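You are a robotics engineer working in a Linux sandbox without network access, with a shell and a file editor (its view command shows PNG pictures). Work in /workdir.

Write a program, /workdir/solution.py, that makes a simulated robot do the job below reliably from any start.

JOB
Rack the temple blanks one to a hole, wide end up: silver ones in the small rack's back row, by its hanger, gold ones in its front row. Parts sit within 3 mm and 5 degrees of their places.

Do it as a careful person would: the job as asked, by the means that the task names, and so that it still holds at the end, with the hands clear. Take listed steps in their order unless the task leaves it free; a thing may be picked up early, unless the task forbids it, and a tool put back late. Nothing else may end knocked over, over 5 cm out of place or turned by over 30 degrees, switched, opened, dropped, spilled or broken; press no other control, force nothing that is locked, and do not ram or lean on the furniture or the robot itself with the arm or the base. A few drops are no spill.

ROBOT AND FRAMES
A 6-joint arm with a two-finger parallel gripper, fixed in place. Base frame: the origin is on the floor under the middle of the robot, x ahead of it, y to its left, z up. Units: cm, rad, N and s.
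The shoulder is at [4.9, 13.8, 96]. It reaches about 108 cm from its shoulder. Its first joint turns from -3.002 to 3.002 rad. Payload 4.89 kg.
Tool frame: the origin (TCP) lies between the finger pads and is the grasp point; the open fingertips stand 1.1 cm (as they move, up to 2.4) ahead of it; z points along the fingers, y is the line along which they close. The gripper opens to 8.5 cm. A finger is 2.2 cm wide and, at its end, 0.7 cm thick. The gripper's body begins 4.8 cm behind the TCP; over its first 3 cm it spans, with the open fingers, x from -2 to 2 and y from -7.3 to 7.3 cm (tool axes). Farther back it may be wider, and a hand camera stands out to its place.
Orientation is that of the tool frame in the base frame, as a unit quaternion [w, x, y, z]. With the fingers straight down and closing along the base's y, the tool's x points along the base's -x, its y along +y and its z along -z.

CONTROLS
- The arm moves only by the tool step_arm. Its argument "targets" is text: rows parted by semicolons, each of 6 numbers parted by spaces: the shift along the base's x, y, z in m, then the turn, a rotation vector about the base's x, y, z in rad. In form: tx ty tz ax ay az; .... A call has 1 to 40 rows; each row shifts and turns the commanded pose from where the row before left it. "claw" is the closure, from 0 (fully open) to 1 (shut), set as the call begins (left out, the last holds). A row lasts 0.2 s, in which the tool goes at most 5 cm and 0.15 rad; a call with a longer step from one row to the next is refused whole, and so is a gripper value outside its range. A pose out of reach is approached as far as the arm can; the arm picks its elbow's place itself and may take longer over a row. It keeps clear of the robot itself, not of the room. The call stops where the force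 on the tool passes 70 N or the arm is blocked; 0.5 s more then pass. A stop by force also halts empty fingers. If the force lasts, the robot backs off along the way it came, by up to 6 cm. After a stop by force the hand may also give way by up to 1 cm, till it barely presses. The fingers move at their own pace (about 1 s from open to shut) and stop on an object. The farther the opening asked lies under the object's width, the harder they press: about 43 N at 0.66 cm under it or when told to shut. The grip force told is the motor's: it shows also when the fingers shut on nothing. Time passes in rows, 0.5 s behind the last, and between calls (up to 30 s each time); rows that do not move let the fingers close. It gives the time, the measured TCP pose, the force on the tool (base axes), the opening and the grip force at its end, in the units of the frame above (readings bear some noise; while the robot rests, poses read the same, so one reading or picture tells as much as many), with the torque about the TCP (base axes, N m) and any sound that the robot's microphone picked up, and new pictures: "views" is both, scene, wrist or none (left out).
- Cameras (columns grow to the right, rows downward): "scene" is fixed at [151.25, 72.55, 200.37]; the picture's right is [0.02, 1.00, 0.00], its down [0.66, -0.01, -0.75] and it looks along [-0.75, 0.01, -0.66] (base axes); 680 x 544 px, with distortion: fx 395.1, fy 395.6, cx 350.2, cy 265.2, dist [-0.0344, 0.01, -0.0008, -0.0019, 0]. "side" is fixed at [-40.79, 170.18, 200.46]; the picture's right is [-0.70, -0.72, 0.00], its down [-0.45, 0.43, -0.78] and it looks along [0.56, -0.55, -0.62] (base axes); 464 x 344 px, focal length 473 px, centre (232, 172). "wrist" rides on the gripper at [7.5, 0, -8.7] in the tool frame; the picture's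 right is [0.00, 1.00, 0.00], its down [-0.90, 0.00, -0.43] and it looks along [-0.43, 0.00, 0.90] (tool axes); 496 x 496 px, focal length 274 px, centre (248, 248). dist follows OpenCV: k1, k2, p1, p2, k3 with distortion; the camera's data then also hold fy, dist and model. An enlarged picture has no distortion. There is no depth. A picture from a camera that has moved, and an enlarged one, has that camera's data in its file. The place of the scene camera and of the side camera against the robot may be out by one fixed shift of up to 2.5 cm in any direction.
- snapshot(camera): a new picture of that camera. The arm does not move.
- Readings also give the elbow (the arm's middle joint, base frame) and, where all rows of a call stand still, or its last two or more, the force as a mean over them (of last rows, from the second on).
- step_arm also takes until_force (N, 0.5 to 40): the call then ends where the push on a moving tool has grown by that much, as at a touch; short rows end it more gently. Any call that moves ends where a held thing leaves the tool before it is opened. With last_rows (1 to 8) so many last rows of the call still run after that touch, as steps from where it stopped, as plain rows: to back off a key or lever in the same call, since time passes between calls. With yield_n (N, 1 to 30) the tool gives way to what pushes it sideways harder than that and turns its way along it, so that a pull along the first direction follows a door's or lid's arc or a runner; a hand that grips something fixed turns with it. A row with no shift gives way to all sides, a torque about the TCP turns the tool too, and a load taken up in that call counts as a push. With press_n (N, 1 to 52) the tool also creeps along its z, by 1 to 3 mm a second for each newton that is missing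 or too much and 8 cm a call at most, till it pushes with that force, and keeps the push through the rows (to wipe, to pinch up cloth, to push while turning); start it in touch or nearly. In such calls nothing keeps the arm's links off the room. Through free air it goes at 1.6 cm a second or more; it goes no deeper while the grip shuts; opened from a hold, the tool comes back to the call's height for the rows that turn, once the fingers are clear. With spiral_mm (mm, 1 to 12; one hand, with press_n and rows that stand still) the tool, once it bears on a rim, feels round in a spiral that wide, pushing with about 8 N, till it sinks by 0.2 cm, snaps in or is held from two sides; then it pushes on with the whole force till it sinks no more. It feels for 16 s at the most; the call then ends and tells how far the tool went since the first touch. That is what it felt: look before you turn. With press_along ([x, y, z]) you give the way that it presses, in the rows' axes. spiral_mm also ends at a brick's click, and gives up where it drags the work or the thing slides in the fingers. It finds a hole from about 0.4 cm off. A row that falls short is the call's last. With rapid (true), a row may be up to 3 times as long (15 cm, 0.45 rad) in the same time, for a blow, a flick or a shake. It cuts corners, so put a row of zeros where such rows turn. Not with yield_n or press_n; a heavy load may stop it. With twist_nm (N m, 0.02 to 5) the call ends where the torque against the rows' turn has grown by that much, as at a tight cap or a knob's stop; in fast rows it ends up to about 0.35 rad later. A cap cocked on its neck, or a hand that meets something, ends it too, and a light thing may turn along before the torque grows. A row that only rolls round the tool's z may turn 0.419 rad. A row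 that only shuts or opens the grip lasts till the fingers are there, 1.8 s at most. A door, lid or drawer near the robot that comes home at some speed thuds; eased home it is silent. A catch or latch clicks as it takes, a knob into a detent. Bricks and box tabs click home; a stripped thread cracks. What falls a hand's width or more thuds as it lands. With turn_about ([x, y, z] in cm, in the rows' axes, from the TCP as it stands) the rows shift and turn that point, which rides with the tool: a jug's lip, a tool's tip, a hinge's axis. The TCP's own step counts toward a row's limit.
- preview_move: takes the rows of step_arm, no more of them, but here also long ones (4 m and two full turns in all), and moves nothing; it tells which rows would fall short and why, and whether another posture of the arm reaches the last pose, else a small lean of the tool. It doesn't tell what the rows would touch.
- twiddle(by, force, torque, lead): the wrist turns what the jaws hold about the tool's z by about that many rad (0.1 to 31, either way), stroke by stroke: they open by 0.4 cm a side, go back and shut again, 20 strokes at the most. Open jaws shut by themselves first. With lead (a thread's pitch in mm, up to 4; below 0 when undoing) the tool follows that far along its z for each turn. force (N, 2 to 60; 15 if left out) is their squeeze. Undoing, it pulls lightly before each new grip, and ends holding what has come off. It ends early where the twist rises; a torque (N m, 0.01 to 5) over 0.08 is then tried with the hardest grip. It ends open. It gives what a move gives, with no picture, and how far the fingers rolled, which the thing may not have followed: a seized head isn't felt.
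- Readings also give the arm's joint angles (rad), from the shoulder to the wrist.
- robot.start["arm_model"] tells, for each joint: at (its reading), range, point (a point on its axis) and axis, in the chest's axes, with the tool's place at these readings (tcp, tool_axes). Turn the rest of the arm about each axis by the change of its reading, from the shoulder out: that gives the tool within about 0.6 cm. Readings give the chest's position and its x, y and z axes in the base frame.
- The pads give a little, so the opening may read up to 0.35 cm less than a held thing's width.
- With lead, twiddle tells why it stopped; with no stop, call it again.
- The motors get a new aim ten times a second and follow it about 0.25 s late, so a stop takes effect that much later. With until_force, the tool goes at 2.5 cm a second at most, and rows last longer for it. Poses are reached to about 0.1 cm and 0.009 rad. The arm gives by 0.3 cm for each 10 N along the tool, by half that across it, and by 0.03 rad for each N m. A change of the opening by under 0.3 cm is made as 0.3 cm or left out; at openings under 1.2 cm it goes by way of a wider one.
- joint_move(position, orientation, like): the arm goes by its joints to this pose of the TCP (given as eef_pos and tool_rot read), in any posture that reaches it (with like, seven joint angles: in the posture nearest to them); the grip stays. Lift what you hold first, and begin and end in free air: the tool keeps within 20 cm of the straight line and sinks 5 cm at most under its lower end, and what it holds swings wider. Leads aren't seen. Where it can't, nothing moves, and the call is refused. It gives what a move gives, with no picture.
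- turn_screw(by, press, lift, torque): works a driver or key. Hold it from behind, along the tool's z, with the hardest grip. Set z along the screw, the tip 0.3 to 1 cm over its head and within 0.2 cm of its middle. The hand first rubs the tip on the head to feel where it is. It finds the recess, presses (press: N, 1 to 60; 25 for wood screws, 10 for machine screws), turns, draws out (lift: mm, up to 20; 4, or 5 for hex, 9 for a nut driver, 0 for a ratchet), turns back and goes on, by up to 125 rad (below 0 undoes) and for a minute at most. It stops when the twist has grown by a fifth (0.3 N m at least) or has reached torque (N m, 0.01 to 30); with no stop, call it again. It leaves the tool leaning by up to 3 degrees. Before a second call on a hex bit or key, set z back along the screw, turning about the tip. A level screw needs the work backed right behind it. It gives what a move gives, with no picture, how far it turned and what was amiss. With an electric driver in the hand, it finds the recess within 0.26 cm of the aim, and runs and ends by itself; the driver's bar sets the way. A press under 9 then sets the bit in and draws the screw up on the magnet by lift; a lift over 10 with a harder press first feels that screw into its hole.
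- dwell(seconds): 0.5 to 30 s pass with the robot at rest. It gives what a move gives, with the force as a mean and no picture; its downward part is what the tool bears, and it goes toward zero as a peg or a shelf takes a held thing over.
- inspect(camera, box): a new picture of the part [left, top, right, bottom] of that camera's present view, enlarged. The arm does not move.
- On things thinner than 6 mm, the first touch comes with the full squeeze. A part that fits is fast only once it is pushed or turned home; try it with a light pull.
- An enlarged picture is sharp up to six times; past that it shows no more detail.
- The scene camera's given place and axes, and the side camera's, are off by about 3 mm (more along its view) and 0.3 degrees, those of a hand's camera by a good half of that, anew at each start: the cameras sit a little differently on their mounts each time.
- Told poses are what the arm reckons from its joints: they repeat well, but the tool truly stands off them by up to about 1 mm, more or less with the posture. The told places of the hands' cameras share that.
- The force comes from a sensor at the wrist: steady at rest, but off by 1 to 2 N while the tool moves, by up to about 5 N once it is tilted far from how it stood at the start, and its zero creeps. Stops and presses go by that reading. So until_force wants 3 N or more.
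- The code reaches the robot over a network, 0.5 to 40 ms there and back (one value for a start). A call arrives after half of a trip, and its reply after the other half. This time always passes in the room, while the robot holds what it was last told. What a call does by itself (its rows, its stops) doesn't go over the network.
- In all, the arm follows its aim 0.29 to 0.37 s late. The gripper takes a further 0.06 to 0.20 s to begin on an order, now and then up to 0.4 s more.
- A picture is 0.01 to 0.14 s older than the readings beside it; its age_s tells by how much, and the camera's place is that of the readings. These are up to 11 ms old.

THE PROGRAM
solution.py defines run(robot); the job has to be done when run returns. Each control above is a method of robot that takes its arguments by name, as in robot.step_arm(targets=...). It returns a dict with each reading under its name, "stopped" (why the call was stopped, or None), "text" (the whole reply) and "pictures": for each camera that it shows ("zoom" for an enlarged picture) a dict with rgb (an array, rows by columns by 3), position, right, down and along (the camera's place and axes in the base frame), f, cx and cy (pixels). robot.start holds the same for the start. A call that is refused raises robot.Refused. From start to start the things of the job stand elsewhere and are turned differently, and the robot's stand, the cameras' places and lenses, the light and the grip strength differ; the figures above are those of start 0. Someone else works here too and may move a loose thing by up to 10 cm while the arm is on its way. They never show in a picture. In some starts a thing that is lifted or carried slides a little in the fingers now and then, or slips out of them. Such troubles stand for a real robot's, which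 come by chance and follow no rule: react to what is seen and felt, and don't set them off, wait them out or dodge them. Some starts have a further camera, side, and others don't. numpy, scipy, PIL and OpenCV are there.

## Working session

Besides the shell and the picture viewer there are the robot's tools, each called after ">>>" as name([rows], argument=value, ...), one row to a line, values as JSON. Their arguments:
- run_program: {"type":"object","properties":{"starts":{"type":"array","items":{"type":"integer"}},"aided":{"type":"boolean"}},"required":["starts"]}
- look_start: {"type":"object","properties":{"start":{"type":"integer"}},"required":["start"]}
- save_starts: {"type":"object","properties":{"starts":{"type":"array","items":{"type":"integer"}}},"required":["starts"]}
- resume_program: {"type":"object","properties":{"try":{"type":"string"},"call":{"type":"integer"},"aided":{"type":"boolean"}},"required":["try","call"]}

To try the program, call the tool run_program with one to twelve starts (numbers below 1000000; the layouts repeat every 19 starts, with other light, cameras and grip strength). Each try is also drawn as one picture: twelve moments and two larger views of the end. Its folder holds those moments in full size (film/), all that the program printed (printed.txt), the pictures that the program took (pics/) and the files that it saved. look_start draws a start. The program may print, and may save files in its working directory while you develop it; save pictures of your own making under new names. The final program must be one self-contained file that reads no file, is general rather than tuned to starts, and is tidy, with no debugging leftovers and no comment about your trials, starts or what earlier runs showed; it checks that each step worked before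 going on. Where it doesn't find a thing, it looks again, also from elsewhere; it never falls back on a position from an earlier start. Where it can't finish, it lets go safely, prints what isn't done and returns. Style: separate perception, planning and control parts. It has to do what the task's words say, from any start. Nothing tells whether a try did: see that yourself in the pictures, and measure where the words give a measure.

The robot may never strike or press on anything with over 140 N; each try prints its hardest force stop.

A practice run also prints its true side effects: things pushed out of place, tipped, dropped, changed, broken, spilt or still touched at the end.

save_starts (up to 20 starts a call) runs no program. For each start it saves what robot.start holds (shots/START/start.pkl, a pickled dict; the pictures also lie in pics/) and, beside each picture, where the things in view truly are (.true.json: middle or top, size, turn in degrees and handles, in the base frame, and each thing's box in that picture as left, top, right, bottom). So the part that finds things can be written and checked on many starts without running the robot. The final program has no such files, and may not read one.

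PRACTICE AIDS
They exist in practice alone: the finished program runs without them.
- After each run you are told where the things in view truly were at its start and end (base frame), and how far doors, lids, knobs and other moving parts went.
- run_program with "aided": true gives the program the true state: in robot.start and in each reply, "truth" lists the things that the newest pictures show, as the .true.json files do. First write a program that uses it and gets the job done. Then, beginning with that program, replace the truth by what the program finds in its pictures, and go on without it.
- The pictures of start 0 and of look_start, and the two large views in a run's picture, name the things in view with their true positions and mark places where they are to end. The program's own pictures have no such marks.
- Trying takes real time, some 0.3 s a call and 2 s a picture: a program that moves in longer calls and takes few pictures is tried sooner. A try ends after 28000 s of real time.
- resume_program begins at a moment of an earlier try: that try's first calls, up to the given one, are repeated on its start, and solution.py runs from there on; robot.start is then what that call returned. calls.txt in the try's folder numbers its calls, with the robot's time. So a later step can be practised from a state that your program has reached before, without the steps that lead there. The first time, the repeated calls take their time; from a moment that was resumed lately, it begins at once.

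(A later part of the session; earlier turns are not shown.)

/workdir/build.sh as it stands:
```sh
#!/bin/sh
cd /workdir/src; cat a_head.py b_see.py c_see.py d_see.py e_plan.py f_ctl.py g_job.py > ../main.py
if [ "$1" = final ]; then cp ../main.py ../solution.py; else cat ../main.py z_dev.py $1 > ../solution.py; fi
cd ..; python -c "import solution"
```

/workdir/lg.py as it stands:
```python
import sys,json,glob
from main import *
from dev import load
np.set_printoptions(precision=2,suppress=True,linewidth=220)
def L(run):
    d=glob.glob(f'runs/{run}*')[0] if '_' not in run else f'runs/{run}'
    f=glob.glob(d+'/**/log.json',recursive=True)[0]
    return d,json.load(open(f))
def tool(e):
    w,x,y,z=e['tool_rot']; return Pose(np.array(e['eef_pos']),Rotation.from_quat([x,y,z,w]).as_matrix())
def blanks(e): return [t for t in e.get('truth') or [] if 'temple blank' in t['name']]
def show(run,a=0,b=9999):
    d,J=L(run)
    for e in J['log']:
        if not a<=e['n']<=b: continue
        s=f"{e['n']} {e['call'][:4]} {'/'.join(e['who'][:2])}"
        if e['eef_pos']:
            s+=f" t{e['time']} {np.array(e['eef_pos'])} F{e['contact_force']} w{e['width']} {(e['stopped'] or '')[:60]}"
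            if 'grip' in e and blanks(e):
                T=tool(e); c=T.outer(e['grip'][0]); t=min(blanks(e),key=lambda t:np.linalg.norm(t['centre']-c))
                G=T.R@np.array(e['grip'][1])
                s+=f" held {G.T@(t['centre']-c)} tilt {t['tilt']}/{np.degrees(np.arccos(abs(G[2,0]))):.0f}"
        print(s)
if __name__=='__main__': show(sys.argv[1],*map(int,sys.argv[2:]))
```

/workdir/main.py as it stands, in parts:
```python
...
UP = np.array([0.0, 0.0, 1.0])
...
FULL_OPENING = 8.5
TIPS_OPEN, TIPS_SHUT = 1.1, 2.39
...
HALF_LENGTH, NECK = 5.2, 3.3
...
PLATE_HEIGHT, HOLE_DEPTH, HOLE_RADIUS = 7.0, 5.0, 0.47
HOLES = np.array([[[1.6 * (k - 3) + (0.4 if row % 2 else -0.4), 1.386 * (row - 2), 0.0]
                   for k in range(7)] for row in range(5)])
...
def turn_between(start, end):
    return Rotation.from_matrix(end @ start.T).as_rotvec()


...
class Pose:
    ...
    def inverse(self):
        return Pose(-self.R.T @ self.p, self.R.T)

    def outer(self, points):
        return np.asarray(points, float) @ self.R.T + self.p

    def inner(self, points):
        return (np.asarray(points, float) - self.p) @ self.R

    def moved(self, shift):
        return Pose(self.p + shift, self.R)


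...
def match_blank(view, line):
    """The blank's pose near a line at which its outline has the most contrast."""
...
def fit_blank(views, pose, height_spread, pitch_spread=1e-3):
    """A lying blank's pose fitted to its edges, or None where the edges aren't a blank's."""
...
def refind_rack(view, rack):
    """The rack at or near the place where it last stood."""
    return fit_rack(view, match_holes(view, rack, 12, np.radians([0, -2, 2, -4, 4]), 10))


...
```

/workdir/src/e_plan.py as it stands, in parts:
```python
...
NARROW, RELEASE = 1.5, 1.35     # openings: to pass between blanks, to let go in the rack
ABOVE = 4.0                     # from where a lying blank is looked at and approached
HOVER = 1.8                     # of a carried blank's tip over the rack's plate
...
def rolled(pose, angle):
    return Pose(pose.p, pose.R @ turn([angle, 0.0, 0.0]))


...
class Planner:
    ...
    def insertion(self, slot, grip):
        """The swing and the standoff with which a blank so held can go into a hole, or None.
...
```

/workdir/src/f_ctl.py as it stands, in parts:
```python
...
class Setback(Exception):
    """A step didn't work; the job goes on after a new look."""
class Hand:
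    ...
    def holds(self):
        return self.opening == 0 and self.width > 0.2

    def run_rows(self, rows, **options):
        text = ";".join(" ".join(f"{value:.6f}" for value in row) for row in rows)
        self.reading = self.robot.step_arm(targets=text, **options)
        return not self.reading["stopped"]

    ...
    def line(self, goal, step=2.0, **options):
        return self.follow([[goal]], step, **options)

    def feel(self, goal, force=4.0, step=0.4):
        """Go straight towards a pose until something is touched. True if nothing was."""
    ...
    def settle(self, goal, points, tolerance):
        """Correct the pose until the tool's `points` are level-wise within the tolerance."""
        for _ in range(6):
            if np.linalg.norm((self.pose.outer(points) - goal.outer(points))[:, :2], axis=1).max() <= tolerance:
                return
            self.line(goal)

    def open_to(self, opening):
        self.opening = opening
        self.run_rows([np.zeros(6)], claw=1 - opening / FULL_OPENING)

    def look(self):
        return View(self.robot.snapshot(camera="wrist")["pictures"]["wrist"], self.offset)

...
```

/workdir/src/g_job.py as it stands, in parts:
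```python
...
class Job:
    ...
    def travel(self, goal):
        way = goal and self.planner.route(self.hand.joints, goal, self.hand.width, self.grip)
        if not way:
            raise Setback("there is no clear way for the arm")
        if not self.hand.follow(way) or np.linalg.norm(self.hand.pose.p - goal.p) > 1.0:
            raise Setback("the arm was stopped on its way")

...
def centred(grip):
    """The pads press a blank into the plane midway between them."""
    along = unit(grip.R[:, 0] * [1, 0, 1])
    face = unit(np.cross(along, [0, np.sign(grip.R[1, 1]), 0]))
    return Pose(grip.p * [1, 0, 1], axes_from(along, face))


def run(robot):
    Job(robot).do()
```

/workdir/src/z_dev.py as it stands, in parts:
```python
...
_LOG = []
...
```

View /workdir/tmp.png

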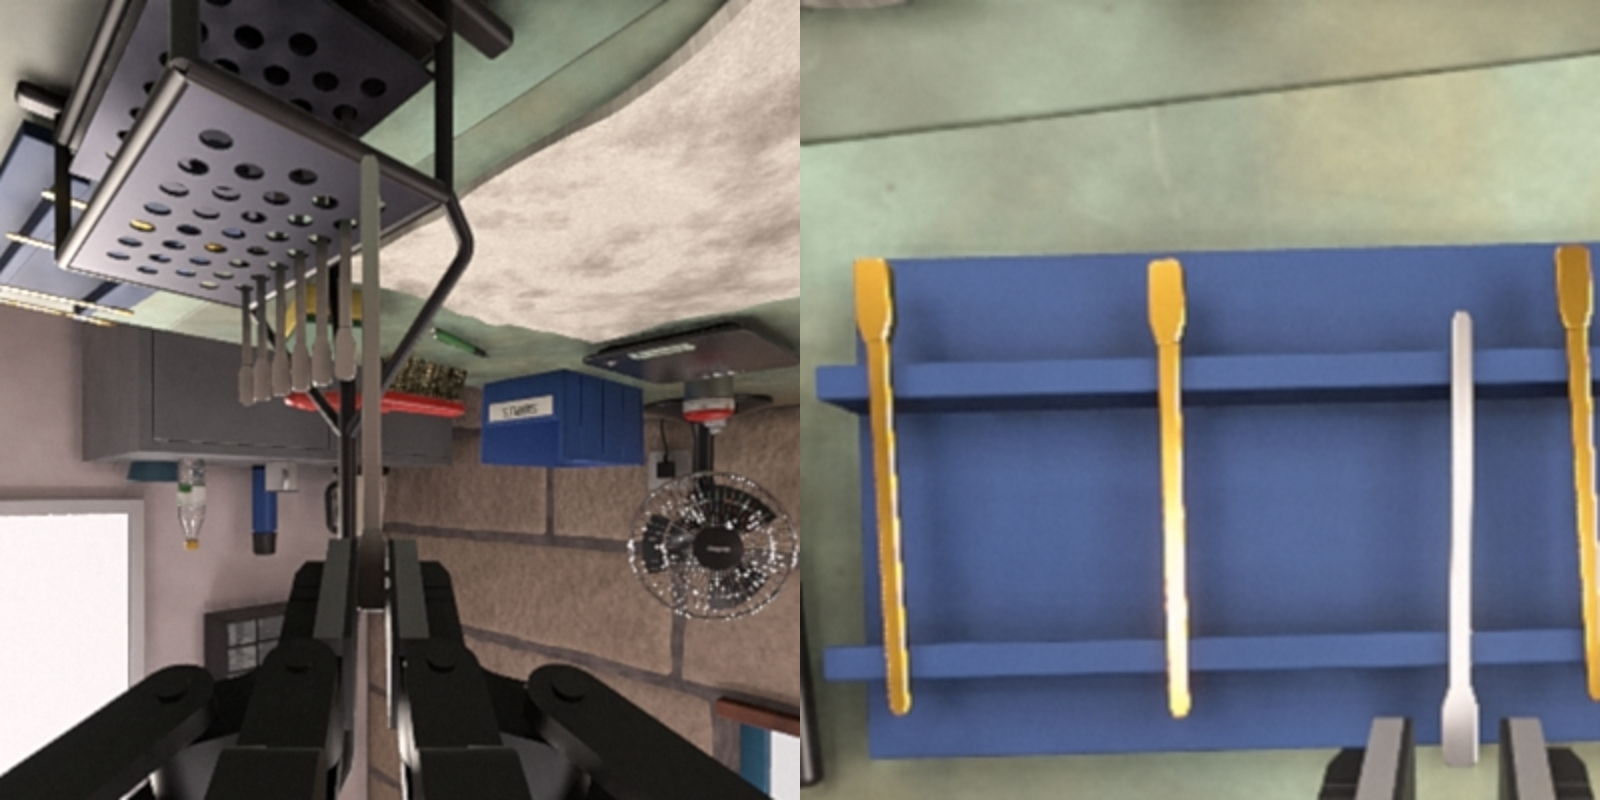

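```bash
cd /workdir && python - <<'E'
from lg import *
d,J=L('007_start20'); log=J['log']
for i,e in enumerate(log):
    if e['who'][:2]==['open_to','insert'] and 'grip' in e:
        a,b,c=[tool(x) for x in log[i-2:i+1]]
        print(a.inner(b.p), np.degrees(a.R.T@turn_between(a.R,b.R)), b.inner(c.p), np.degrees(b.R.T@turn_between(b.R,c.R)), log[i-1]['contact_force'], e['contact_force'])
print(log[29]['text'])
E
cat > src/x_rel.py <<'E'


def _pick(self, blank, grip, roll=0.0):
    hand = self.hand
    self.travel((rolled(blank.pose, roll) @ grip.inverse()).moved(UP * ABOVE))
    view = hand.look()
    pose = fit_blank([view], match_blank(view, blank.pose), 0.15)
    if pose is None:
        raise Setback("a blank is not where it was")
    goal = rolled(pose, roll) @ grip.inverse()
    if not hand.feel(goal, step=0.5):
        hand.line(hand.pose.moved(UP * ABOVE))
        raise Setback("the fingers met something")
    hand.settle(goal, [[0, 0, TIPS_SHUT]], 0.2)
    hand.open_to(0)
    self.cell.lying.remove(blank)
    self.grip = centred(hand.pose.inverse() @ rolled(pose, roll))
    hand.line(hand.pose.moved(UP * ABOVE))
    if not hand.holds():
        raise Setback("a blank was not gripped")


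def _insert(self, slot):
    hand, cell = self.hand, self.cell
    k = len(cell.filled) % 7
    k = (k + int(abs(cell.bench * 1000))) % 7 if 0 else (k + _SHIFT[0]) % 7
    plan = self.planner.insertion(slot, self.grip) or (np.radians(46), 6.0)
    swing, standoff = plan
    seat = self.planner.seat(slot, swing)
    back = seat.R[:, 2]
    self.travel((seat @ self.grip.inverse()).moved(UP * (HOLE_DEPTH + HOVER) + back * standoff))
    view = hand.look()
    rack = refind_rack(view, cell.rack)
    if rack is None:
        raise Setback("the rack is not where it was")
    cell.rack = rack
    goal = self.planner.seat(slot, swing) @ self.grip.inverse()
    if k == 5:
        goal = goal.moved(-back * 0.12)
    ends = self.grip.outer([[-HALF_LENGTH, 0, 0], [HALF_LENGTH, 0, 0]])
    over = goal.moved(UP * (HOLE_DEPTH + 0.7))
    hand.line(over)
    hand.settle(over, ends, 0.1)
    if k == 2:
        hand.line(goal.moved(UP * 0.25), 0.4, until_force=4)
    else:
        hand.line(goal.moved(UP * -0.6), 0.4, until_force=4)
    if k == 1:
        hand.line(hand.pose.moved(UP * 0.15))
    if k == 3:
        hand.run_rows([np.zeros(6)] * 5)
    if k == 6:
        hand.line(hand.pose.moved(UP * -0.15))
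    _LOG[-1]['k'] = k
    if k == 4:
        hand.opening = RELEASE
        hand.run_rows([[0, 0, 0.0006, 0, 0, 0]] * 5, claw=1 - RELEASE / FULL_OPENING)
        _LOG[-1]['who'] = ['open_to', '_insert']
    else:
        hand.open_to(RELEASE)
    self.grip = None
    cell.filled.add(slot)
    hand.line(hand.pose.moved(back * 4 + UP), step=1.0)
    hand.look()


_SHIFT = [0]
_survey = Job.survey
def _sv(self):
    _SHIFT[0] = int(self.robot.start["pictures"]["scene"]["position"][0] * 100) % 7
    _survey(self)
Job.pick, Job.insert, Job.survey = _pick, _insert, _sv
E
./build.sh x_rel.py; cat > pl.py <<'E'
from lg import *
def placements(run):
    d,J=L(run); log=J['log']; out=[]
    for i,e in enumerate(log):
        if e['who'][0]=='open_to' and 'insert' in e['who'][1] and 'grip' in e:
            T=tool(log[i-1]); G=T@Pose(np.array(e['grip'][0]),np.array(e['grip'][1])); rack=Pose(np.array(e['rack'][0]),np.array(e['rack'][1]))
            H=rack.outer(HOLES.reshape(-1,3)); h=H[np.linalg.norm(H-G.p,axis=1).argmin()]
            s=f"k{log[i-1].get('k')} {run[4:]} {e['n']} model: off {(G.R.T@(G.p-h))[1:]} lean {np.degrees(G.R[2,1:])} z {G.p[2]:.2f} dF {log[i-1]['contact_force'][2]-e['contact_force'][2]:.1f}|"
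            for x in (log[i-1],e,log[-1]):
                B=[t for t in blanks(x) if np.linalg.norm(t['centre']-h)<1]
                s+=f" {(G.R.T@(B[0]['centre']-h))[1:]} {B[0]['tilt']};" if B else ' -;'
            out.append(s)
    return out
if __name__=='__main__':
    runs=[os.path.basename(p) for r in sys.argv[1:] for p in glob.glob(f'runs/{r}*')]
    for s in sorted(sum(map(placements,runs),[])): print(s)
E
sed -i 's/^import sys,json,glob/import sys,json,glob,os/' lg.py
```

```text
[ 0.   -0.01 -0.01] [0. 0. 0.] [ 0.   -0.   -0.01] [0. 0. 0.] [0.4, 0.4, 1.1] [-0.2, 0.4, 0.4]
[-0.06  0.06  0.06] [ 0.11  0.51 -0.08] [0. 0. 0.] [0. 0. 0.] [-0.6, 0.8, 0.7] [-0.3, 0.6, 0.1]
[-0.    0.02  0.01] [0.57 0.15 0.04] [0.15 0.01 0.07] [0. 0. 0.] [0.4, 1.2, 3.7] [-0.4, 0.6, -0.4]
[ 5.41 -0.01  2.46] [0. 0. 0.] [ 0.17 -0.01  0.08] [ 0.17  0.24 -0.39] [-0.7, 0.4, 3.3] [-0.5, 0.5, 0.2]
[ 5.32 -0.04  2.48] [-0.32 -0.62 -0.46] [0.15 0.01 0.07] [ 0.11  0.51 -0.08] [-0.5, 0.4, 3.3] [-0.4, 0.2, -0.5]
[5.38 0.02 2.45] [0.15 0.17 0.44] [ 0.12 -0.01  0.06] [0. 0. 0.] [-0.5, 0.5, 3.2] [-0.6, 0.3, 0.0]
[-0.01 -0.05  0.01] [ 0.15 -0.1   0.04] [ 0.   -0.   -0.01] [0. 0. 0.] [-0.5, 0.7, 0.9] [-0.5, 0.3, -0.1]
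time: 54.7
eef_pos: [67.23, 59.83, 88.7]
tool_rot: [0.538, 0.033, 0.842, -0.023]
contact_force: [-0.2, 0.4, 0.4]
mean force: [-0.16, 0.37, 0.43]
wrist_torque: [-0.07, -0.03, -0.05]
width: 1.36
gripper_force: 0.1
joint angles: [0.819, 1.049, 0.0, 1.258, 3.239, 2.363, 0.483]
elbow: [30.71, 27.38, 117.21]
joints allow a turn about the tool's z of: [2.443, -3.491]
chest position: [-0.0, -0.01, 96.0]
chest axes: [[1.0, 0.0, 0.0], [0.0, 1.0, 0.0], [0.0, 0.0, 1.0]]
```

>>> run_program(starts=[21,22,25,26,28,29,31,32,33,34,35,37], aided=true)

```text
start 21: the program ran to its end; ended at 408 s after 221 calls; force stops 0; side effects: none; picture: runs/008_start21/film.png
truly, at the start (base frame, cm): silver temple blank middle [42.8, 60.3, 78.1], turned -51.0 degrees; gold temple blank middle [44.4, 57.9, 78.1], turned -47.0 degrees; gold temple blank middle [46.8, 55.3, 78.1], turned -50.0 degrees; silver temple blank middle [49.0, 53.2, 78.1], turned -48.0 degrees; gold temple blank middle [50.8, 50.5, 78.1], turned -48.0 degrees; silver temple blank middle [53.2, 48.2, 78.1], turned -50.0 degrees; silver temple blank middle [55.1, 46.0, 78.1], turned -47.0 degrees; gold temple blank middle [76.3, 27.7, 78.1], turned -57.0 degrees; silver temple blank middle [77.9, 24.5, 78.1], turned -60.0 degrees; gold temple blank middle [79.6, 22.0, 78.1], turned -58.0 degrees; silver temple blank middle [81.4, 19.4, 78.1], turned -58.0 degrees; silver temple blank middle [82.8, 16.3, 78.1], turned -60.0 degrees; gold temple blank middle [84.6, 14.0, 78.1], turned -57.0 degrees; gold temple blank middle [86.4, 10.9, 78.1], turned -60.0 degrees; ribbed board middle [48.9, 53.0, 77.0], turned -49.0 degrees; small coating rack middle [71.2, 40.2, 91.2], turned -45.0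 degrees
truly, at the end (base frame, cm): silver temple blank middle [71.8, 41.9, 83.2], turned -95.0 degrees; gold temple blank middle [69.0, 36.8, 83.2], turned -103.0 degrees; gold temple blank middle [70.2, 35.8, 83.2], turned -101.0 degrees; silver temple blank middle [72.9, 40.8, 83.1], turned -95.0 degrees; gold temple blank middle [72.0, 34.5, 83.2], turned -100.0 degrees; silver temple blank middle [74.0, 39.6, 83.1], turned -97.0 degrees; silver temple blank middle [75.2, 38.5, 83.2], turned -86.0 degrees; gold temple blank middle [67.9, 38.0, 83.1], turned -104.0 degrees; silver temple blank middle [70.6, 43.0, 83.1], turned -104.0 degrees; gold temple blank middle [67.2, 39.3, 83.2], turned -100.0 degrees; silver temple blank middle [69.5, 44.2, 83.1], turned -101.0 degrees; silver temple blank middle [63.9, 53.8, 76.1], turned 164.0 degrees; gold temple blank middle [66.3, 40.0, 83.2], turned -99.0 degrees; gold temple blank middle [64.5, 41.3, 83.2], turned -100.0 degrees; small coating rack middle [71.0, 40.1, 91.2], turned -44.0 degrees; ribbed board middle [48.9, 53.0, 77.0], turned -49.0 degrees
calls 221 sim None real 775

start 22: the program ran to its end; ended at 553 s after 290 calls; force stops 0; side effects: none; picture: runs/008_start22/film.png
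truly, at the start (base frame, cm): gold temple blank middle [35.1, 71.3, 78.1], turned -45.0 degrees; silver temple blank middle [37.4, 69.3, 78.1], turned -43.0 degrees; gold temple blank middle [39.5, 66.9, 78.1], turned -43.0 degrees; silver temple blank middle [42.1, 64.7, 78.1], turned -45.0 degrees; silver temple blank middle [44.2, 62.7, 78.1], turned -42.0 degrees; gold temple blank middle [67.5, 47.3, 78.1], turned -51.0 degrees; silver temple blank middle [69.3, 44.4, 78.1], turned -54.0 degrees; gold temple blank middle [71.3, 42.0, 78.1], turned -52.0 degrees; silver temple blank middle [73.4, 39.6, 78.1], turned -52.0 degrees; silver temple blank middle [75.2, 36.7, 78.1], turned -54.0 degrees; gold temple blank middle [77.1, 34.6, 78.1], turned -51.0 degrees; gold temple blank middle [79.3, 31.8, 78.1], turned -54.0 degrees
truly, at the end (base frame, cm): silver temple blank middle [62.1, 59.5, 83.2], turned -96.0 degrees; gold temple blank middle [59.0, 54.7, 83.2], turned -101.0 degrees; gold temple blank middle [59.6, 53.4, 83.2], turned -105.0 degrees; silver temple blank middle [65.4, 56.1, 83.2], turned -88.0 degrees; gold temple blank middle [60.8, 52.2, 83.1], turned -105.0 degrees; silver temple blank middle [63.2, 58.3, 83.2], turned -96.0 degrees; silver temple blank middle [64.0, 57.5, 83.2], turned -97.0 degrees; gold temple blank middle [57.4, 55.7, 83.2], turned -104.0 degrees; silver temple blank middle [60.5, 60.4, 83.2], turned -96.0 degrees; gold temple blank middle [56.5, 56.7, 83.2], turned -101.0 degrees; silver temple blank middle [59.4, 61.5, 83.2], turned -96.0 degrees; silver temple blank middle [58.7, 62.9, 83.2], turned -96.0 degrees; gold temple blank middle [55.9, 57.7, 83.2], turned -101.0 degrees; gold temple blank middle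 [54.8, 59.0, 83.2], turned -102.0 degrees; small coating rack middle [60.6, 57.8, 91.2], turned -45.0 degrees; ribbed board middle [37.4, 69.2, 77.0], turned -44.0 degrees
calls 290 sim None real 1033

start 25: the program ran to its end; ended at 380 s after 214 calls; force stops 0; side effects: none; picture: runs/008_start25/film.png
truly, at the start (base frame, cm): silver temple blank middle [30.8, 69.1, 78.1], turned -64.0 degrees; gold temple blank middle [31.8, 66.5, 78.1], turned -60.0 degrees; gold temple blank middle [33.6, 63.4, 78.1], turned -63.0 degrees; silver temple blank middle [35.2, 60.9, 78.1], turned -61.0 degrees; gold temple blank middle [36.4, 57.9, 78.1], turned -61.0 degrees; silver temple blank middle [38.3, 55.0, 78.1], turned -63.0 degrees; silver temple blank middle [39.6, 52.5, 78.1], turned -60.0 degrees; gold temple blank middle [61.8, 34.8, 78.1], turned -54.0 degrees; silver temple blank middle [63.5, 31.7, 78.1], turned -57.0 degrees; gold temple blank middle [65.4, 29.3, 78.1], turned -55.0 degrees; silver temple blank middle [67.3, 26.8, 78.1], turned -55.0 degrees; silver temple blank middle [69.0, 23.8, 78.1], turned -57.0 degrees; gold temple blank middle [70.8, 21.6, 78.1], turned -53.0 degrees; gold temple blank middle [72.8, 18.6, 78.1], turned -57.0 degrees; ribbed board middle [35.1, 60.7, 77.0], turned -62.0 degrees; small coating rack middle [57.1, 47.2, 91.2], turned -45.0 degrees
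truly, at the end (base frame, cm): silver temple blank middle [55.7, 51.3, 83.2], turned -96.0 degrees; gold temple blank middle [55.9, 43.9, 83.2], turned -101.0 degrees; gold temple blank middle [57.0, 42.7, 83.2], turned -100.0 degrees; silver temple blank middle [60.9, 46.5, 83.1], turned -105.0 degrees; gold temple blank middle [52.5, 47.2, 83.2], turned -100.0 degrees; silver temple blank middle [55.2, 52.3, 83.2], turned -95.0 degrees; silver temple blank middle [61.3, 45.5, 83.2], turned -83.0 degrees; gold temple blank middle [54.8, 48.8, 83.3], turned 88.0 degrees; silver temple blank middle [54.4, 48.2, 83.1], turned -95.0 degrees; gold temple blank middle [57.4, 41.7, 83.2], turned -102.0 degrees; silver temple blank middle [58.3, 49.2, 83.2], turned -96.0 degrees; silver temple blank middle [57.5, 50.1, 83.2], turned -95.0 degrees; gold temple blank middle [54.7, 44.9, 83.2], turned -102.0 degrees; gold temple blank middle [53.1, 45.9, 83.2], turned -88.0 degrees; small coating rack middle [57.1, 47.2, 91.2], turned -45.0 degrees; ribbed board middle [35.1, 60.7, 77.0], turned -62.0 degrees
calls 214 sim None real 742

start 26: the program ran to its end; ended at 373 s after 204 calls; force stops 0; side effects: none; picture: runs/008_start26/film.png
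truly, at the start (base frame, cm): silver temple blank middle [32.3, 66.5, 78.1], turned -28.0 degrees; gold temple blank middle [34.7, 64.9, 78.1], turned -25.0 degrees; gold temple blank middle [37.8, 63.4, 78.1], turned -28.0 degrees; silver temple blank middle [40.6, 62.2, 78.1], turned -26.0 degrees; gold temple blank middle [43.3, 60.5, 78.1], turned -26.0 degrees; silver temple blank middle [46.5, 59.2, 78.1], turned -28.0 degrees; silver temple blank middle [49.1, 57.9, 78.1], turned -25.0 degrees; gold temple blank middle [64.7, 35.7, 78.1], turned -56.0 degrees; silver temple blank middle [66.3, 32.6, 78.1], turned -59.0 degrees; gold temple blank middle [68.0, 30.0, 78.1], turned -57.0 degrees; silver temple blank middle [69.9, 27.5, 78.1], turned -57.0 degrees; silver temple blank middle [71.4, 24.4, 78.1], turned -59.0 degrees; gold temple blank middle [73.2, 22.1, 78.1], turned -56.0 degrees; gold temple blank middle [75.0, 19.1, 78.1], turned -59.0 degrees; ribbed board middle [69.8, 27.3, 77.0], turned -58.0 degrees
truly, at the end (base frame, cm): gold temple blank middle [60.8, 45.2, 83.1], turned -105.0 degrees; gold temple blank middle [59.7, 46.3, 83.1], turned -105.0 degrees; silver temple blank middle [63.2, 51.3, 83.2], turned -96.0 degrees; gold temple blank middle [56.3, 49.7, 83.2], turned -100.0 degrees; silver temple blank middle [59.8, 54.6, 83.2], turned -96.0 degrees; silver temple blank middle [58.7, 55.8, 83.2], turned -95.0 degrees; gold temple blank middle [58.6, 47.5, 83.2], turned -102.0 degrees; silver temple blank middle [65.1, 48.8, 83.2], turned -89.0 degrees; gold temple blank middle [58.2, 48.5, 83.2], turned -102.0 degrees; silver temple blank middle [62.1, 52.3, 83.2], turned -96.0 degrees; silver temple blank middle [61.0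, 53.5, 83.2], turned -95.0 degrees; gold temple blank middle [55.2, 50.8, 83.2], turned -101.0 degrees; gold temple blank middle [54.1, 52.0, 83.2], turned -100.0 degrees; small coating rack middle [60.6, 50.8, 91.2], turned -45.0 degrees; ribbed board middle [40.6, 62.1, 77.0], turned -27.0 degrees; ribbed board middle [69.8, 27.3, 77.0], turned -58.0 degrees
calls 204 sim None real 688

start 28: the program ran to its end; ended at 141 s after 78 calls; force stops 0; side effects: none; picture: runs/008_start28/film.png
truly, at the start (base frame, cm): silver temple blank middle [38.6, 66.1, 78.1], turned -72.0 degrees; gold temple blank middle [39.2, 63.3, 78.1], turned -68.0 degrees; gold temple blank middle [40.5, 60.1, 78.1], turned -72.0 degrees; silver temple blank middle [41.7, 57.3, 78.1], turned -70.0 degrees; gold temple blank middle [42.4, 54.2, 78.1], turned -70.0 degrees; silver temple blank middle [43.9, 51.1, 78.1], turned -72.0 degrees; silver temple blank middle [44.8, 48.3, 78.1], turned -68.0 degrees; gold temple blank middle [69.1, 33.0, 78.1], turned -31.0 degrees; silver temple blank middle [71.8, 30.9, 78.1], turned -34.0 degrees; gold temple blank middle [74.4, 29.3, 78.1], turned -33.0 degrees; silver temple blank middle [77.2, 27.7, 78.1], turned -32.0 degrees; silver temple blank middle [79.9, 25.6, 78.1], turned -35.0 degrees; gold temple blank middle [82.4, 24.3, 78.1], turned -31.0 degrees; gold temple blank middle [85.4, 22.3, 78.1], turned -35.0 degrees
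truly, at the end (base frame, cm): silver temple blank middle [65.6, 48.9, 83.2], turned -95.0 degrees; gold temple blank middle [39.2, 63.3, 78.1], turned -68.0 degrees; gold temple blank middle [40.5, 60.1, 78.1], turned -72.0 degrees; silver temple blank middle [66.8, 47.8, 83.2], turned -95.0 degrees; gold temple blank middle [42.4, 54.2, 78.1], turned -70.0 degrees; silver temple blank middle [67.9, 46.6, 83.2], turned -96.0 degrees; silver temple blank middle [68.3, 45.6, 83.2], turned -96.0 degrees; gold temple blank middle [69.1, 33.0, 78.1], turned -31.0 degrees; silver temple blank middle [64.5, 50.0, 83.2], turned -95.0 degrees; gold temple blank middle [74.4, 29.3, 78.1], turned -33.0 degrees; silver temple blank middle [61.9, 32.2, 76.1], turned 134.0 degrees; silver temple blank middle [79.9, 25.6, 78.1], turned -35.0 degrees; gold temple blank middle [82.4, 24.3, 78.1], turned -31.0 degrees; gold temple blank middle [85.4, 22.3, 78.1], turned -35.0 degrees; small coating rack middle [64.2, 47.2, 91.2], turned -45.0 degrees; ribbed board middle [41.6, 57.2, 77.0], turned -70.0 degrees

    _run(spy)
    ~~~~^^^^^
  File "solution.py", line 1028, in run
    Job(robot).do()
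    ~~~~~~~~~~~~~^^
  File "solution.py", line 1017, in do
    self.rack_one(colour, (row, place))
    ~~~~~~~~~~~~~^^^^^^^^^^^^^^^^^^^^^^
  File "solution.py", line 1011, in rack_one
    self.insert(slot)
    ~~~~~~~~~~~^^^^^^
  File "solution.py", line 1118, in _insert
    self.travel((seat @ self.grip.inverse()).moved(UP * (HOLE_DEPTH + HOVER) + back * standoff))
    ~~~~~~~~~~~^^^^^^^^^^^^^^^^^^^^^^^^^^^^^^^^^^^^^^^^^^^^^^^^^^^^^^^^^^^^^^^^^^^^^^^^^^^^^^^^^
  File "solution.py", line 885, in travel
    raise Setback("the arm was stopped on its way")
<run_path>.Setback: the arm was stopped on its way

calls 78 sim 140.9 real 281

start 29: the program ran to its end; ended at 20 s after 15 calls; force stops 0; side effects: none; picture: runs/008_start29/film.png
truly, at the start (base frame, cm): silver temple blank middle [41.1, 64.9, 78.1], turned -65.0 degrees; gold temple blank middle [42.1, 62.2, 78.1], turned -61.0 degrees; gold temple blank middle [43.8, 59.2, 78.1], turned -64.0 degrees; silver temple blank middle [45.3, 56.6, 78.1], turned -63.0 degrees; gold temple blank middle [46.5, 53.6, 78.1], turned -62.0 degrees; silver temple blank middle [48.3, 50.7, 78.1], turned -65.0 degrees; silver temple blank middle [49.5, 48.1, 78.1], turned -61.0 degrees; gold temple blank middle [78.8, 35.9, 78.1], turned -56.0 degrees; silver temple blank middle [80.4, 32.8, 78.1], turned -59.0 degrees; gold temple blank middle [82.1, 30.3, 78.1], turned -58.0 degrees; silver temple blank middle [83.9, 27.7, 78.1], turned -57.0 degrees; silver temple blank middle [85.4, 24.6, 78.1], turned -60.0 degrees; gold temple blank middle [87.2, 22.3, 78.1], turned -56.0 degrees; gold temple blank middle [89.0, 19.3, 78.1], turned -60.0 degrees; ribbed board middle [45.2, 56.4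, 77.0], turned -63.0 degrees
truly, at the end (base frame, cm): silver temple blank middle [41.1, 64.9, 78.1], turned -65.0 degrees; gold temple blank middle [42.1, 62.2, 78.1], turned -61.0 degrees; gold temple blank middle [43.8, 59.2, 78.1], turned -64.0 degrees; silver temple blank middle [45.3, 56.6, 78.1], turned -63.0 degrees; gold temple blank middle [46.5, 53.6, 78.1], turned -62.0 degrees; silver temple blank middle [48.3, 50.7, 78.1], turned -65.0 degrees; silver temple blank middle [49.9, 47.6, 78.1], turned 118.0 degrees; gold temple blank middle [78.8, 35.9, 78.1], turned -56.0 degrees; silver temple blank middle [80.4, 32.8, 78.1], turned -59.0 degrees; gold temple blank middle [82.1, 30.3, 78.1], turned -58.0 degrees; silver temple blank middle [83.9, 27.7, 78.1], turned -57.0 degrees; silver temple blank middle [85.4, 24.6, 78.1], turned -60.0 degrees; gold temple blank middle [87.2, 22.3, 78.1], turned -56.0 degrees; gold temple blank middle [89.0, 19.3, 78.1], turned -60.0 degrees; ribbed board middle [45.2, 56.4, 77.0], turned -63.0 degrees; small coating rack middle [67.7, 43.7, 91.2], turned -45.0 degrees
Traceback (most recent call last):
  File "solution.py", line 1082, in run
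    _run(spy)
    ~~~~^^^^^
  File "solution.py", line 1028, in run
    Job(robot).do()
    ~~~~~~~~~~~~~^^
  File "solution.py", line 1017, in do
    self.rack_one(colour, (row, place))
    ~~~~~~~~~~~~~^^^^^^^^^^^^^^^^^^^^^^
  File "solution.py", line 1010, in rack_one
    self.pick(blank, grip)
    ~~~~~~~~~^^^^^^^^^^^^^
  File "solution.py", line 1107, in _pick
    raise Setback("a blank was not gripped")
<run_path>.Setback: a blank was not gripped

calls 15 sim 19.6 real 48

start 31: the program ran to its end; ended at 227 s after 124 calls; force stops 0; side effects: none; picture: runs/008_start31/film.png
truly, at the start (base frame, cm): silver temple blank middle [36.0, 71.6, 78.1], turned -53.0 degrees; gold temple blank middle [37.6, 69.1, 78.1], turned -49.0 degrees; gold temple blank middle [39.9, 66.5, 78.1], turned -52.0 degrees; silver temple blank middle [41.9, 64.3, 78.1], turned -50.0 degrees; gold temple blank middle [43.6, 61.6, 78.1], turned -50.0 degrees; silver temple blank middle [46.0, 59.1, 78.1], turned -52.0 degrees; silver temple blank middle [47.8, 56.8, 78.1], turned -49.0 degrees; gold temple blank middle [67.1, 37.1, 78.1], turned -41.0 degrees; silver temple blank middle [69.4, 34.5, 78.1], turned -44.0 degrees; gold temple blank middle [71.7, 32.5, 78.1], turned -43.0 degrees; silver temple blank middle [74.1, 30.5, 78.1], turned -42.0 degrees; silver temple blank middle [76.4, 27.9, 78.1], turned -45.0 degrees; gold temple blank middle [78.7, 26.1, 78.1], turned -41.0 degrees; gold temple blank middle [81.3, 23.7, 78.1], turned -44.0 degrees
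truly, at the end (base frame, cm): silver temple blank middle [65.7, 55.9, 83.2], turned -95.0 degrees; gold temple blank middle [37.6, 69.1, 78.1], turned -49.0 degrees; gold temple blank middle [39.9, 66.5, 78.1], turned -52.0 degrees; silver temple blank middle [67.5, 53.4, 83.2], turned -95.0 degrees; gold temple blank middle [64.4, 48.7, 83.2], turned -102.0 degrees; silver temple blank middle [69.0, 52.6, 83.2], turned -87.0 degrees; silver temple blank middle [62.3, 59.3, 83.2], turned -96.0 degrees; gold temple blank middle [67.1, 37.2, 78.1], turned -40.0 degrees; gold temple blank middle [71.7, 32.5, 78.1], turned -43.0 degrees; silver temple blank middle [50.8, 62.2, 77.4], turned 102.0 degrees; gold temple blank middle [78.7, 26.1, 78.1], turned -41.0 degrees; gold temple blank middle [81.3, 23.7, 78.1], turned -44.0 degrees; ribbed board middle [74.1, 30.3, 77.0], turned -43.0 degrees; small coating rack middle [64.2, 54.3, 91.2], turned -45.0 degrees; sponge middle [91.9, 52.3, 77.6]; ribbed board middle [41.8, 64.1, 77.0], turned -51.0 degrees
Traceback (most recent call last):
  File "solution.py", line 1082, in run
    _run(spy)
    ~~~~^^^^^
  File "solution.py", line 1028, in run
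    Job(robot).do()
    ~~~~~~~~~~~~~^^
  File "solution.py", line 1017, in do
    self.rack_one(colour, (row, place))
    ~~~~~~~~~~~~~^^^^^^^^^^^^^^^^^^^^^^
  File "solution.py", line 1010, in rack_one
    self.pick(blank, grip)
    ~~~~~~~~~^^^^^^^^^^^^^
  File "solution.py", line 1107, in _pick
    raise Setback("a blank was not gripped")
<run_path>.Setback: a blank was not gripped

calls 124 sim 227.0 real 450

start 32: the program ran to its end; ended at 477 s after 251 calls; force stops 0; side effects: none; picture: runs/008_start32/film.png
truly, at the start (base frame, cm): silver temple blank middle [37.7, 60.2, 78.1], turned -33.0 degrees; gold temple blank middle [39.9, 58.5, 78.1], turned -29.0 degrees; gold temple blank middle [43.0, 56.7, 78.1], turned -33.0 degrees; silver temple blank middle [45.7, 55.3, 78.1], turned -31.0 degrees; gold temple blank middle [48.2, 53.4, 78.1], turned -31.0 degrees; silver temple blank middle [51.3, 51.9, 78.1], turned -33.0 degrees; silver temple blank middle [53.7, 50.3, 78.1], turned -29.0 degrees; gold temple blank middle [74.6, 32.8, 78.1], turned -53.0 degrees; silver temple blank middle [76.3, 29.8, 78.1], turned -56.0 degrees; gold temple blank middle [78.2, 27.3, 78.1], turned -54.0 degrees; silver temple blank middle [80.2, 24.9, 78.1], turned -54.0 degrees; silver temple blank middle [81.9, 21.9, 78.1], turned -56.0 degrees; gold temple blank middle [83.8, 19.7, 78.1], turned -53.0 degrees; gold temple blank middle [85.8, 16.8, 78.1], turned -56.0 degrees
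truly, at the end (base frame, cm): silver temple blank middle [72.6, 41.9, 83.2], turned -96.0 degrees; gold temple blank middle [68.7, 37.9, 83.2], turned -100.0 degrees; gold temple blank middle [67.5, 39.0, 83.2], turned -101.0 degrees; gold temple blank middle [66.0, 40.1, 83.2], turned -100.0 degrees; silver temple blank middle [70.0, 44.1, 83.2], turned -95.0 degrees; silver temple blank middle [78.5, 48.4, 76.1], turned -113.0 degrees; gold temple blank middle [67.6, 40.9, 81.5], turned -103.0 degrees; silver temple blank middle [68.5, 45.4, 83.1], turned -96.0 degrees; gold temple blank middle [64.1, 42.5, 83.2], turned -100.0 degrees; silver temple blank middle [66.7, 47.9, 83.2], turned -94.0 degrees; silver temple blank middle [65.1, 48.8, 83.2], turned -95.0 degrees; gold temple blank middle [63.0, 43.6, 83.2], turned -100.0 degrees; gold temple blank middle [61.2, 44.9, 83.2], turned -100.0 degrees; small coating rack middle [67.7, 43.7, 91.2], turned -45.0 degrees; ribbed board middle [45.6, 55.2, 77.0], turned -31.0 degrees; ribbed board middle [80.1, 24.7, 77.0], turned -55.0 degrees
calls 251 sim None real 856

start 33: the program ran to its end; ended at 422 s after 226 calls; force stops 0; side effects: none; picture: runs/008_start33/film.png
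truly, at the start (base frame, cm): silver temple blank middle [36.7, 63.1, 78.1], turned -33.0 degrees; gold temple blank middle [39.0, 61.4, 78.1], turned -29.0 degrees; gold temple blank middle [42.0, 59.6, 78.1], turned -33.0 degrees; silver temple blank middle [44.7, 58.2, 78.1], turned -31.0 degrees; gold temple blank middle [47.3, 56.3, 78.1], turned -31.0 degrees; silver temple blank middle [50.3, 54.8, 78.1], turned -33.0 degrees; silver temple blank middle [52.8, 53.3, 78.1], turned -29.0 degrees; gold temple blank middle [74.3, 32.0, 78.1], turned -52.0 degrees; silver temple blank middle [76.1, 29.0, 78.1], turned -55.0 degrees; gold temple blank middle [78.1, 26.6, 78.1], turned -53.0 degrees; silver temple blank middle [80.1, 24.2, 78.1], turned -53.0 degrees; silver temple blank middle [81.8, 21.2, 78.1], turned -55.0 degrees; gold temple blank middle [83.8, 19.1, 78.1], turned -51.0 degrees; gold temple blank middle [85.9, 16.2, 78.1], turned -55.0 degrees
truly, at the end (base frame, cm): silver temple blank middle [69.1, 38.5, 83.2], turned -96.0 degrees; gold temple blank middle [65.1, 34.5, 83.2], turned -100.0 degrees; gold temple blank middle [64.0, 35.7, 83.2], turned -99.0 degrees; gold temple blank middle [62.9, 36.7, 83.2], turned -101.0 degrees; silver temple blank middle [66.1, 40.7, 83.2], turned -95.0 degrees; silver temple blank middle [65.2, 41.6, 83.2], turned -82.0 degrees; gold temple blank middle [61.7, 37.9, 83.2], turned -101.0 degrees; silver temple blank middle [64.5, 42.9, 83.2], turned -96.0 degrees; gold temple blank middle [60.6, 38.9, 83.2], turned -101.0 degrees; silver temple blank middle [62.7, 44.2, 83.2], turned -98.0 degrees; silver temple blank middle [61.5, 45.3, 83.2], turned -96.0 degrees; gold temple blank middle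 [58.7, 40.3, 83.2], turned -102.0 degrees; gold temple blank middle [58.3, 41.2, 83.2], turned -100.0 degrees; small coating rack middle [64.2, 40.2, 91.2], turned -45.0 degrees; ribbed board middle [44.7, 58.1, 77.0], turned -31.0 degrees; ribbed board middle [80.0, 24.0, 77.0], turned -53.0 degrees
calls 226 sim None real 836

start 34: the program ran to its end; ended at 335 s after 183 calls; force stops 0; side effects: none; picture: runs/008_start34/film.png
truly, at the start (base frame, cm): silver temple blank middle [32.7, 63.3, 78.1], turned -40.0 degrees; gold temple blank middle [34.8, 61.2, 78.1], turned -36.0 degrees; gold temple blank middle [37.6, 59.2, 78.1], turned -40.0 degrees; silver temple blank middle [40.1, 57.4, 78.1], turned -38.0 degrees; gold temple blank middle [42.3, 55.2, 78.1], turned -38.0 degrees; silver temple blank middle [45.2, 53.3, 78.1], turned -40.0 degrees; silver temple blank middle [47.4, 51.5, 78.1], turned -36.0 degrees; gold temple blank middle [67.0, 30.4, 78.1], turned -29.0 degrees; silver temple blank middle [69.8, 28.3, 78.1], turned -32.0 degrees; gold temple blank middle [72.5, 26.8, 78.1], turned -31.0 degrees; silver temple blank middle [75.3, 25.3, 78.1], turned -30.0 degrees; silver temple blank middle [78.0, 23.3, 78.1], turned -33.0 degrees; gold temple blank middle [80.6, 22.0, 78.1], turned -29.0 degrees; gold temple blank middle [83.6, 20.2, 78.1], turned -33.0 degrees; ribbed board middle [40.0, 57.3, 77.0], turned -38.0 degrees; small coating rack middle [64.2, 47.2, 91.2], turned -45.0 degrees
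truly, at the end (base frame, cm): silver temple blank middle [65.0, 49.0, 83.2], turned -98.0 degrees; gold temple blank middle [62.1, 43.9, 83.1], turned -104.0 degrees; gold temple blank middle [63.3, 42.8, 83.1], turned -105.0 degrees; silver temple blank middle [67.9, 46.6, 83.2], turned -95.0 degrees; gold temple blank middle [53.7, 33.7, 76.1], turned 5.0 degrees; silver temple blank middle [68.6, 45.2, 83.2], turned -86.0 degrees; silver temple blank middle [66.1, 47.8, 83.2], turned -96.0 degrees; gold temple blank middle [67.0, 30.4, 78.1], turned -29.0 degrees; silver temple blank middle [64.5, 50.0, 83.2], turned -95.0 degrees; gold temple blank middle [61.8, 44.9, 83.2], turned -100.0 degrees; silver temple blank middle [63.4, 51.1, 83.2], turned -95.0 degrees; silver temple blank middle [61.6, 52.3, 83.2], turned -96.0 degrees; gold temple blank middle [60.6, 46.1, 83.2], turned -101.0 degrees; gold temple blank middle [58.8, 47.3, 83.2], turned -102.0 degrees; small coating rack middle [64.2, 47.2, 91.2], turned -45.0 degrees; ribbed board middle [40.0, 57.3, 77.0], turned -38.0 degrees
Traceback (most recent call last):
  File "solution.py", line 1082, in run
    _run(spy)
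    ~~~~^^^^^
  File "solution.py", line 1028, in run
    Job(robot).do()
    ~~~~~~~~~~~~~^^
  File "solution.py", line 1017, in do
    self.rack_one(colour, (row, place))
    ~~~~~~~~~~~~~^^^^^^^^^^^^^^^^^^^^^^
  File "solution.py", line 1005, in rack_one
    raise Setback("no blank can be reached")
<run_path>.Setback: no blank can be reached

calls 183 sim None real 668

start 35: the program ran to its end; ended at 355 s after 187 calls; force stops 0; side effects: none; picture: runs/008_start35/film.png
truly, at the start (base frame, cm): silver temple blank middle [32.3, 61.2, 78.1], turned -18.0 degrees; gold temple blank middle [34.9, 60.0, 78.1], turned -14.0 degrees; gold temple blank middle [38.3, 59.2, 78.1], turned -18.0 degrees; silver temple blank middle [41.3, 58.5, 78.1], turned -16.0 degrees; gold temple blank middle [44.3, 57.3, 78.1], turned -15.0 degrees; silver temple blank middle [47.6, 56.6, 78.1], turned -18.0 degrees; silver temple blank middle [50.4, 55.8, 78.1], turned -14.0 degrees; gold temple blank middle [69.8, 35.0, 78.1], turned -56.0 degrees; silver temple blank middle [71.3, 31.9, 78.1], turned -59.0 degrees; gold temple blank middle [73.1, 29.4, 78.1], turned -58.0 degrees; silver temple blank middle [74.9, 26.8, 78.1], turned -57.0 degrees; silver temple blank middle [76.4, 23.7, 78.1], turned -60.0 degrees; gold temple blank middle [78.2, 21.4, 78.1], turned -56.0 degrees; gold temple blank middle [80.0, 18.4, 78.1], turned -60.0 degrees
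truly, at the end (base frame, cm): silver temple blank middle [69.1, 45.5, 83.2], turned -95.0 degrees; gold temple blank middle [65.1, 41.6, 83.2], turned -100.0 degrees; gold temple blank middle [64.0, 42.7, 83.2], turned -101.0 degrees; silver temple blank middle [67.9, 46.5, 83.2], turned -95.0 degrees; gold temple blank middle [62.9, 43.8, 83.2], turned -100.0 degrees; silver temple blank middle [66.4, 47.5, 83.2], turned -96.0 degrees; silver temple blank middle [65.7, 48.9, 83.2], turned -96.0 degrees; gold temple blank middle [61.7, 44.9, 83.2], turned -102.0 degrees; silver temple blank middle [64.0, 49.8, 83.2], turned -98.0 degrees; gold temple blank middle [60.1, 46.4, 83.2], turned -101.0 degrees; silver temple blank middle [63.4, 51.1, 83.2], turned -96.0 degrees; silver temple blank middle [62.2, 52.3, 83.2], turned -95.0 degrees; gold temple blank middle [58.8, 47.4, 83.2], turned -101.0 degrees; gold temple blank middle [57.6, 48.5, 83.2], turned -100.0 degrees; small coating rack middle [64.2, 47.2, 91.2], turned -45.0 degrees; ribbed board middle [41.3, 58.4, 77.0], turned -16.0 degrees
calls 187 sim None real 720

start 37: the program ran to its end; ended at 319 s after 172 calls; force stops 0; side effects: none; picture: runs/008_start37/film.png
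truly, at the start (base frame, cm): silver temple blank middle [31.4, 63.4, 78.1], turned -29.0 degrees; gold temple blank middle [33.8, 61.8, 78.1], turned -25.0 degrees; gold temple blank middle [36.9, 60.2, 78.1], turned -29.0 degrees; silver temple blank middle [39.7, 59.0, 78.1], turned -27.0 degrees; gold temple blank middle [42.4, 57.3, 78.1], turned -27.0 degrees; silver temple blank middle [45.5, 56.0, 78.1], turned -29.0 degrees; silver temple blank middle [48.1, 54.6, 78.1], turned -25.0 degrees; gold temple blank middle [68.1, 33.1, 78.1], turned -35.0 degrees; silver temple blank middle [70.7, 30.7, 78.1], turned -38.0 degrees; gold temple blank middle [73.2, 29.0, 78.1], turned -37.0 degrees; silver temple blank middle [75.8, 27.2, 78.1], turned -36.0 degrees; silver temple blank middle [78.3, 24.9, 78.1], turned -39.0 degrees; gold temple blank middle [80.8, 23.4, 78.1], turned -35.0 degrees; gold temple blank middle [83.6, 21.2, 78.1], turned -39.0 degrees; ribbed board middle [39.7, 58.9, 77.0], turned -27.0 degrees; small coating rack middle [60.6, 43.7, 91.2], turned -45.0 degrees
truly, at the end (base frame, cm): silver temple blank middle [65.1, 41.7, 83.2], turned -85.0 degrees; gold temple blank middle [60.9, 38.2, 83.2], turned -102.0 degrees; gold temple blank middle [60.5, 39.2, 83.2], turned -100.0 degrees; silver temple blank middle [63.7, 43.1, 83.1], turned -102.0 degrees; gold temple blank middle [59.4, 40.3, 83.2], turned -100.0 degrees; silver temple blank middle [63.2, 44.3, 83.2], turned -95.0 degrees; silver temple blank middle [62.1, 45.4, 83.2], turned -95.0 degrees; gold temple blank middle [68.1, 33.1, 78.1], turned -35.0 degrees; silver temple blank middle [61.0, 46.5, 83.2], turned -94.0 degrees; gold temple blank middle [58.2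, 41.4, 83.2], turned -100.0 degrees; silver temple blank middle [59.1, 47.6, 83.2], turned -96.0 degrees; silver temple blank middle [58.0, 48.9, 83.2], turned -99.0 degrees; gold temple blank middle [56.4, 42.6, 83.2], turned -100.0 degrees; gold temple blank middle [83.6, 21.2, 78.1], turned -39.0 degrees; ribbed board middle [75.8, 27.0, 77.0], turned -37.0 degrees; small coating rack middle [60.6, 43.7, 91.2], turned -45.0 degrees
Traceback (most recent call last):
  File "solution.py", line 1082, in run
    _run(spy)
    ~~~~^^^^^
  File "solution.py", line 1028, in run
    Job(robot).do()
    ~~~~~~~~~~~~~^^
  File "solution.py", line 1017, in do
    self.rack_one(colour, (row, place))
    ~~~~~~~~~~~~~^^^^^^^^^^^^^^^^^^^^^^
  File "solution.py", line 1007, in rack_one
    self.pick(blank, grip, roll)
    ~~~~~~~~~^^^^^^^^^^^^^^^^^^^
  File "solution.py", line 1100, in _pick
    raise Setback("the fingers met something")
<run_path>.Setback: the fingers met something

calls 172 sim 318.9 real 634
```

```bash
cd /workdir; python - <<'E'
from pl import *
import collections
rows=collections.defaultdict(list)
for p in sorted(glob.glob('runs/008*')):
    run=os.path.basename(p); d,J=L(run); log=J['log']
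    for i,e in enumerate(log):
        if e['who'][0]=='open_to' and 'insert' in e['who'][1] and 'grip' in e:
            T=tool(log[i-1]); G=T@Pose(np.array(e['grip'][0]),np.array(e['grip'][1])); rack=Pose(np.array(e['rack'][0]),np.array(e['rack'][1]))
            H=rack.outer(HOLES.reshape(-1,3)); h=H[np.linalg.norm(H-G.p,axis=1).argmin()]
            B=[[t for t in blanks(x) if np.linalg.norm(t['centre']-h)<1] for x in (log[i-1],e)]
            if not all(B): rows[log[i-1]['k']].append(f'({run[-2:]}:{e["n"]} lost)'); continue
            o=[(G.R.T@(b[0]['centre']-h)) for b in B]
            rows[log[i-1]['k']].append(f"{B[0][0]['tilt']}>{B[1][0]['tilt']}:{o[1][2]:+.2f}/{o[1][1]:+.1f}")
for k in sorted(rows): print(k,' '.join(rows[k]))
E
```

```text
0 (21:114 lost) 2>7:+0.32/+0.1 1>4:-0.30/+0.0 (22:197 lost) (25:46 lost) 0>4:-0.28/+0.0 0>3:-0.31/-0.1 0>5:-0.29/-0.0 0>3:-0.31/-0.0 (31:83 lost) 0>5:+0.45/+0.1 0>4:+0.52/+0.1 1>5:-0.22/-0.1 0>4:-0.27/-0.1 (34:57 lost) (34:147 lost) 1>4:-0.26/-0.0 0>5:-0.21/-0.1 1>2:-0.17/-0.1 0>5:+0.51/-0.1
1 0>0:-0.05/-0.0 0>6:+0.60/+0.2 0>3:-0.22/+0.0 0>6:+0.54/-0.0 0>4:+0.53/-0.1 0>6:-0.25/-0.1 0>3:-0.27/-0.1 0>4:+0.43/-0.0 0>5:-0.29/-0.0 0>0:+0.08/-0.0 0>0:+0.15/-0.1 0>7:+0.47/+0.0 0>5:+0.40/+0.0 (34:70 lost) 0>3:-0.20/+0.0 0>7:+0.52/+0.1 0>4:+0.45/+0.1 0>6:+0.48/-0.1
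2 1>9:+0.53/+0.0 (21:139 lost) 0>2:+0.16/-0.2 0>4:+0.44/-0.0 0>0:-0.20/-0.0 0>6:+0.45/+0.0 0>4:+0.48/+0.0 0>4:+0.30/-0.1 0>3:-0.16/-0.0 0>6:+0.53/-0.0 1>8:+0.48/+0.2 (32:184 lost) (33:118 lost) 0>4:-0.27/-0.1 0>2:-0.20/-0.1 0>6:+0.46/-0.0 0>3:-0.22/-0.1 0>4:+0.38/+0.1 (37:100 lost)
3 (21:47 lost) (21:152 lost) 0>4:+0.41/-0.0 0>5:-0.36/-0.1 0>5:+0.46/+0.0 0>5:-0.35/-0.1 0>3:-0.30/-0.0 0>3:+0.29/+0.0 0>5:+0.44/+0.0 0>4:+0.50/-0.1 (32:82 lost) 0>3:+0.47/+0.1 0>4:+0.48/-0.0 1>6:-0.22/+0.0 0>6:+0.45/-0.1 1>0:-0.17/-0.0 0>2:+0.41/+0.0 0>5:+0.59/-0.0 0>6:+0.55/-0.0
4 (21:59 lost) (21:164 lost) 0>2:-0.16/+0.0 0>4:-0.38/+0.1 0>3:-0.15/-0.1 (25:212 lost) 0>5:+0.35/-0.0 1>8:+0.37/-0.0 0>6:-0.29/-0.0 1>2:+0.19/+0.1 0>5:+0.48/+0.2 0>5:-0.30/+0.1 0>3:-0.20/+0.0 0>3:-0.24/+0.1 1>2:+0.18/-0.2 (34:108 lost) 0>4:-0.26/-0.0 0>5:-0.21/+0.0 0>8:+0.53/+0.0 0>4:-0.22/-0.0
5 (21:71 lost) (21:176 lost) 0>0:-0.15/+0.1 0>10:+0.46/+0.0 1>5:+0.57/+0.0 0>7:+0.48/-0.0 0>2:-0.34/-0.1 (26:139 lost) 0>3:-0.32/+0.0 0>3:-0.27/-0.1 0>6:+0.47/+0.1 0>4:+0.37/+0.2 0>7:+0.46/+0.0 1>3:-0.23/-0.0 0>1:-0.14/-0.1 0>8:+0.55/-0.0 0>2:-0.20/-0.1 0>4:-0.23/+0.0 (37:47 lost) 0>1:-0.21/-0.1
6 (21:93 lost) 1>6:-0.30/-0.0 1>2:-0.10/+0.0 (22:176 lost) (25:34 lost) 0>4:-0.25/-0.1 0>4:-0.28/-0.0 (26:152 lost) 0>4:-0.30/+0.0 0>6:+0.49/-0.1 0>4:-0.22/+0.1 0>5:-0.25/+0.1 (33:62 lost) 0>5:-0.21/+0.0 0>5:+0.52/-0.0 (34:134 lost) 0>4:+0.48/+0.1 0>4:-0.23/-0.0 0>3:-0.13/-0.0 0>3:-0.17/-0.1
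```

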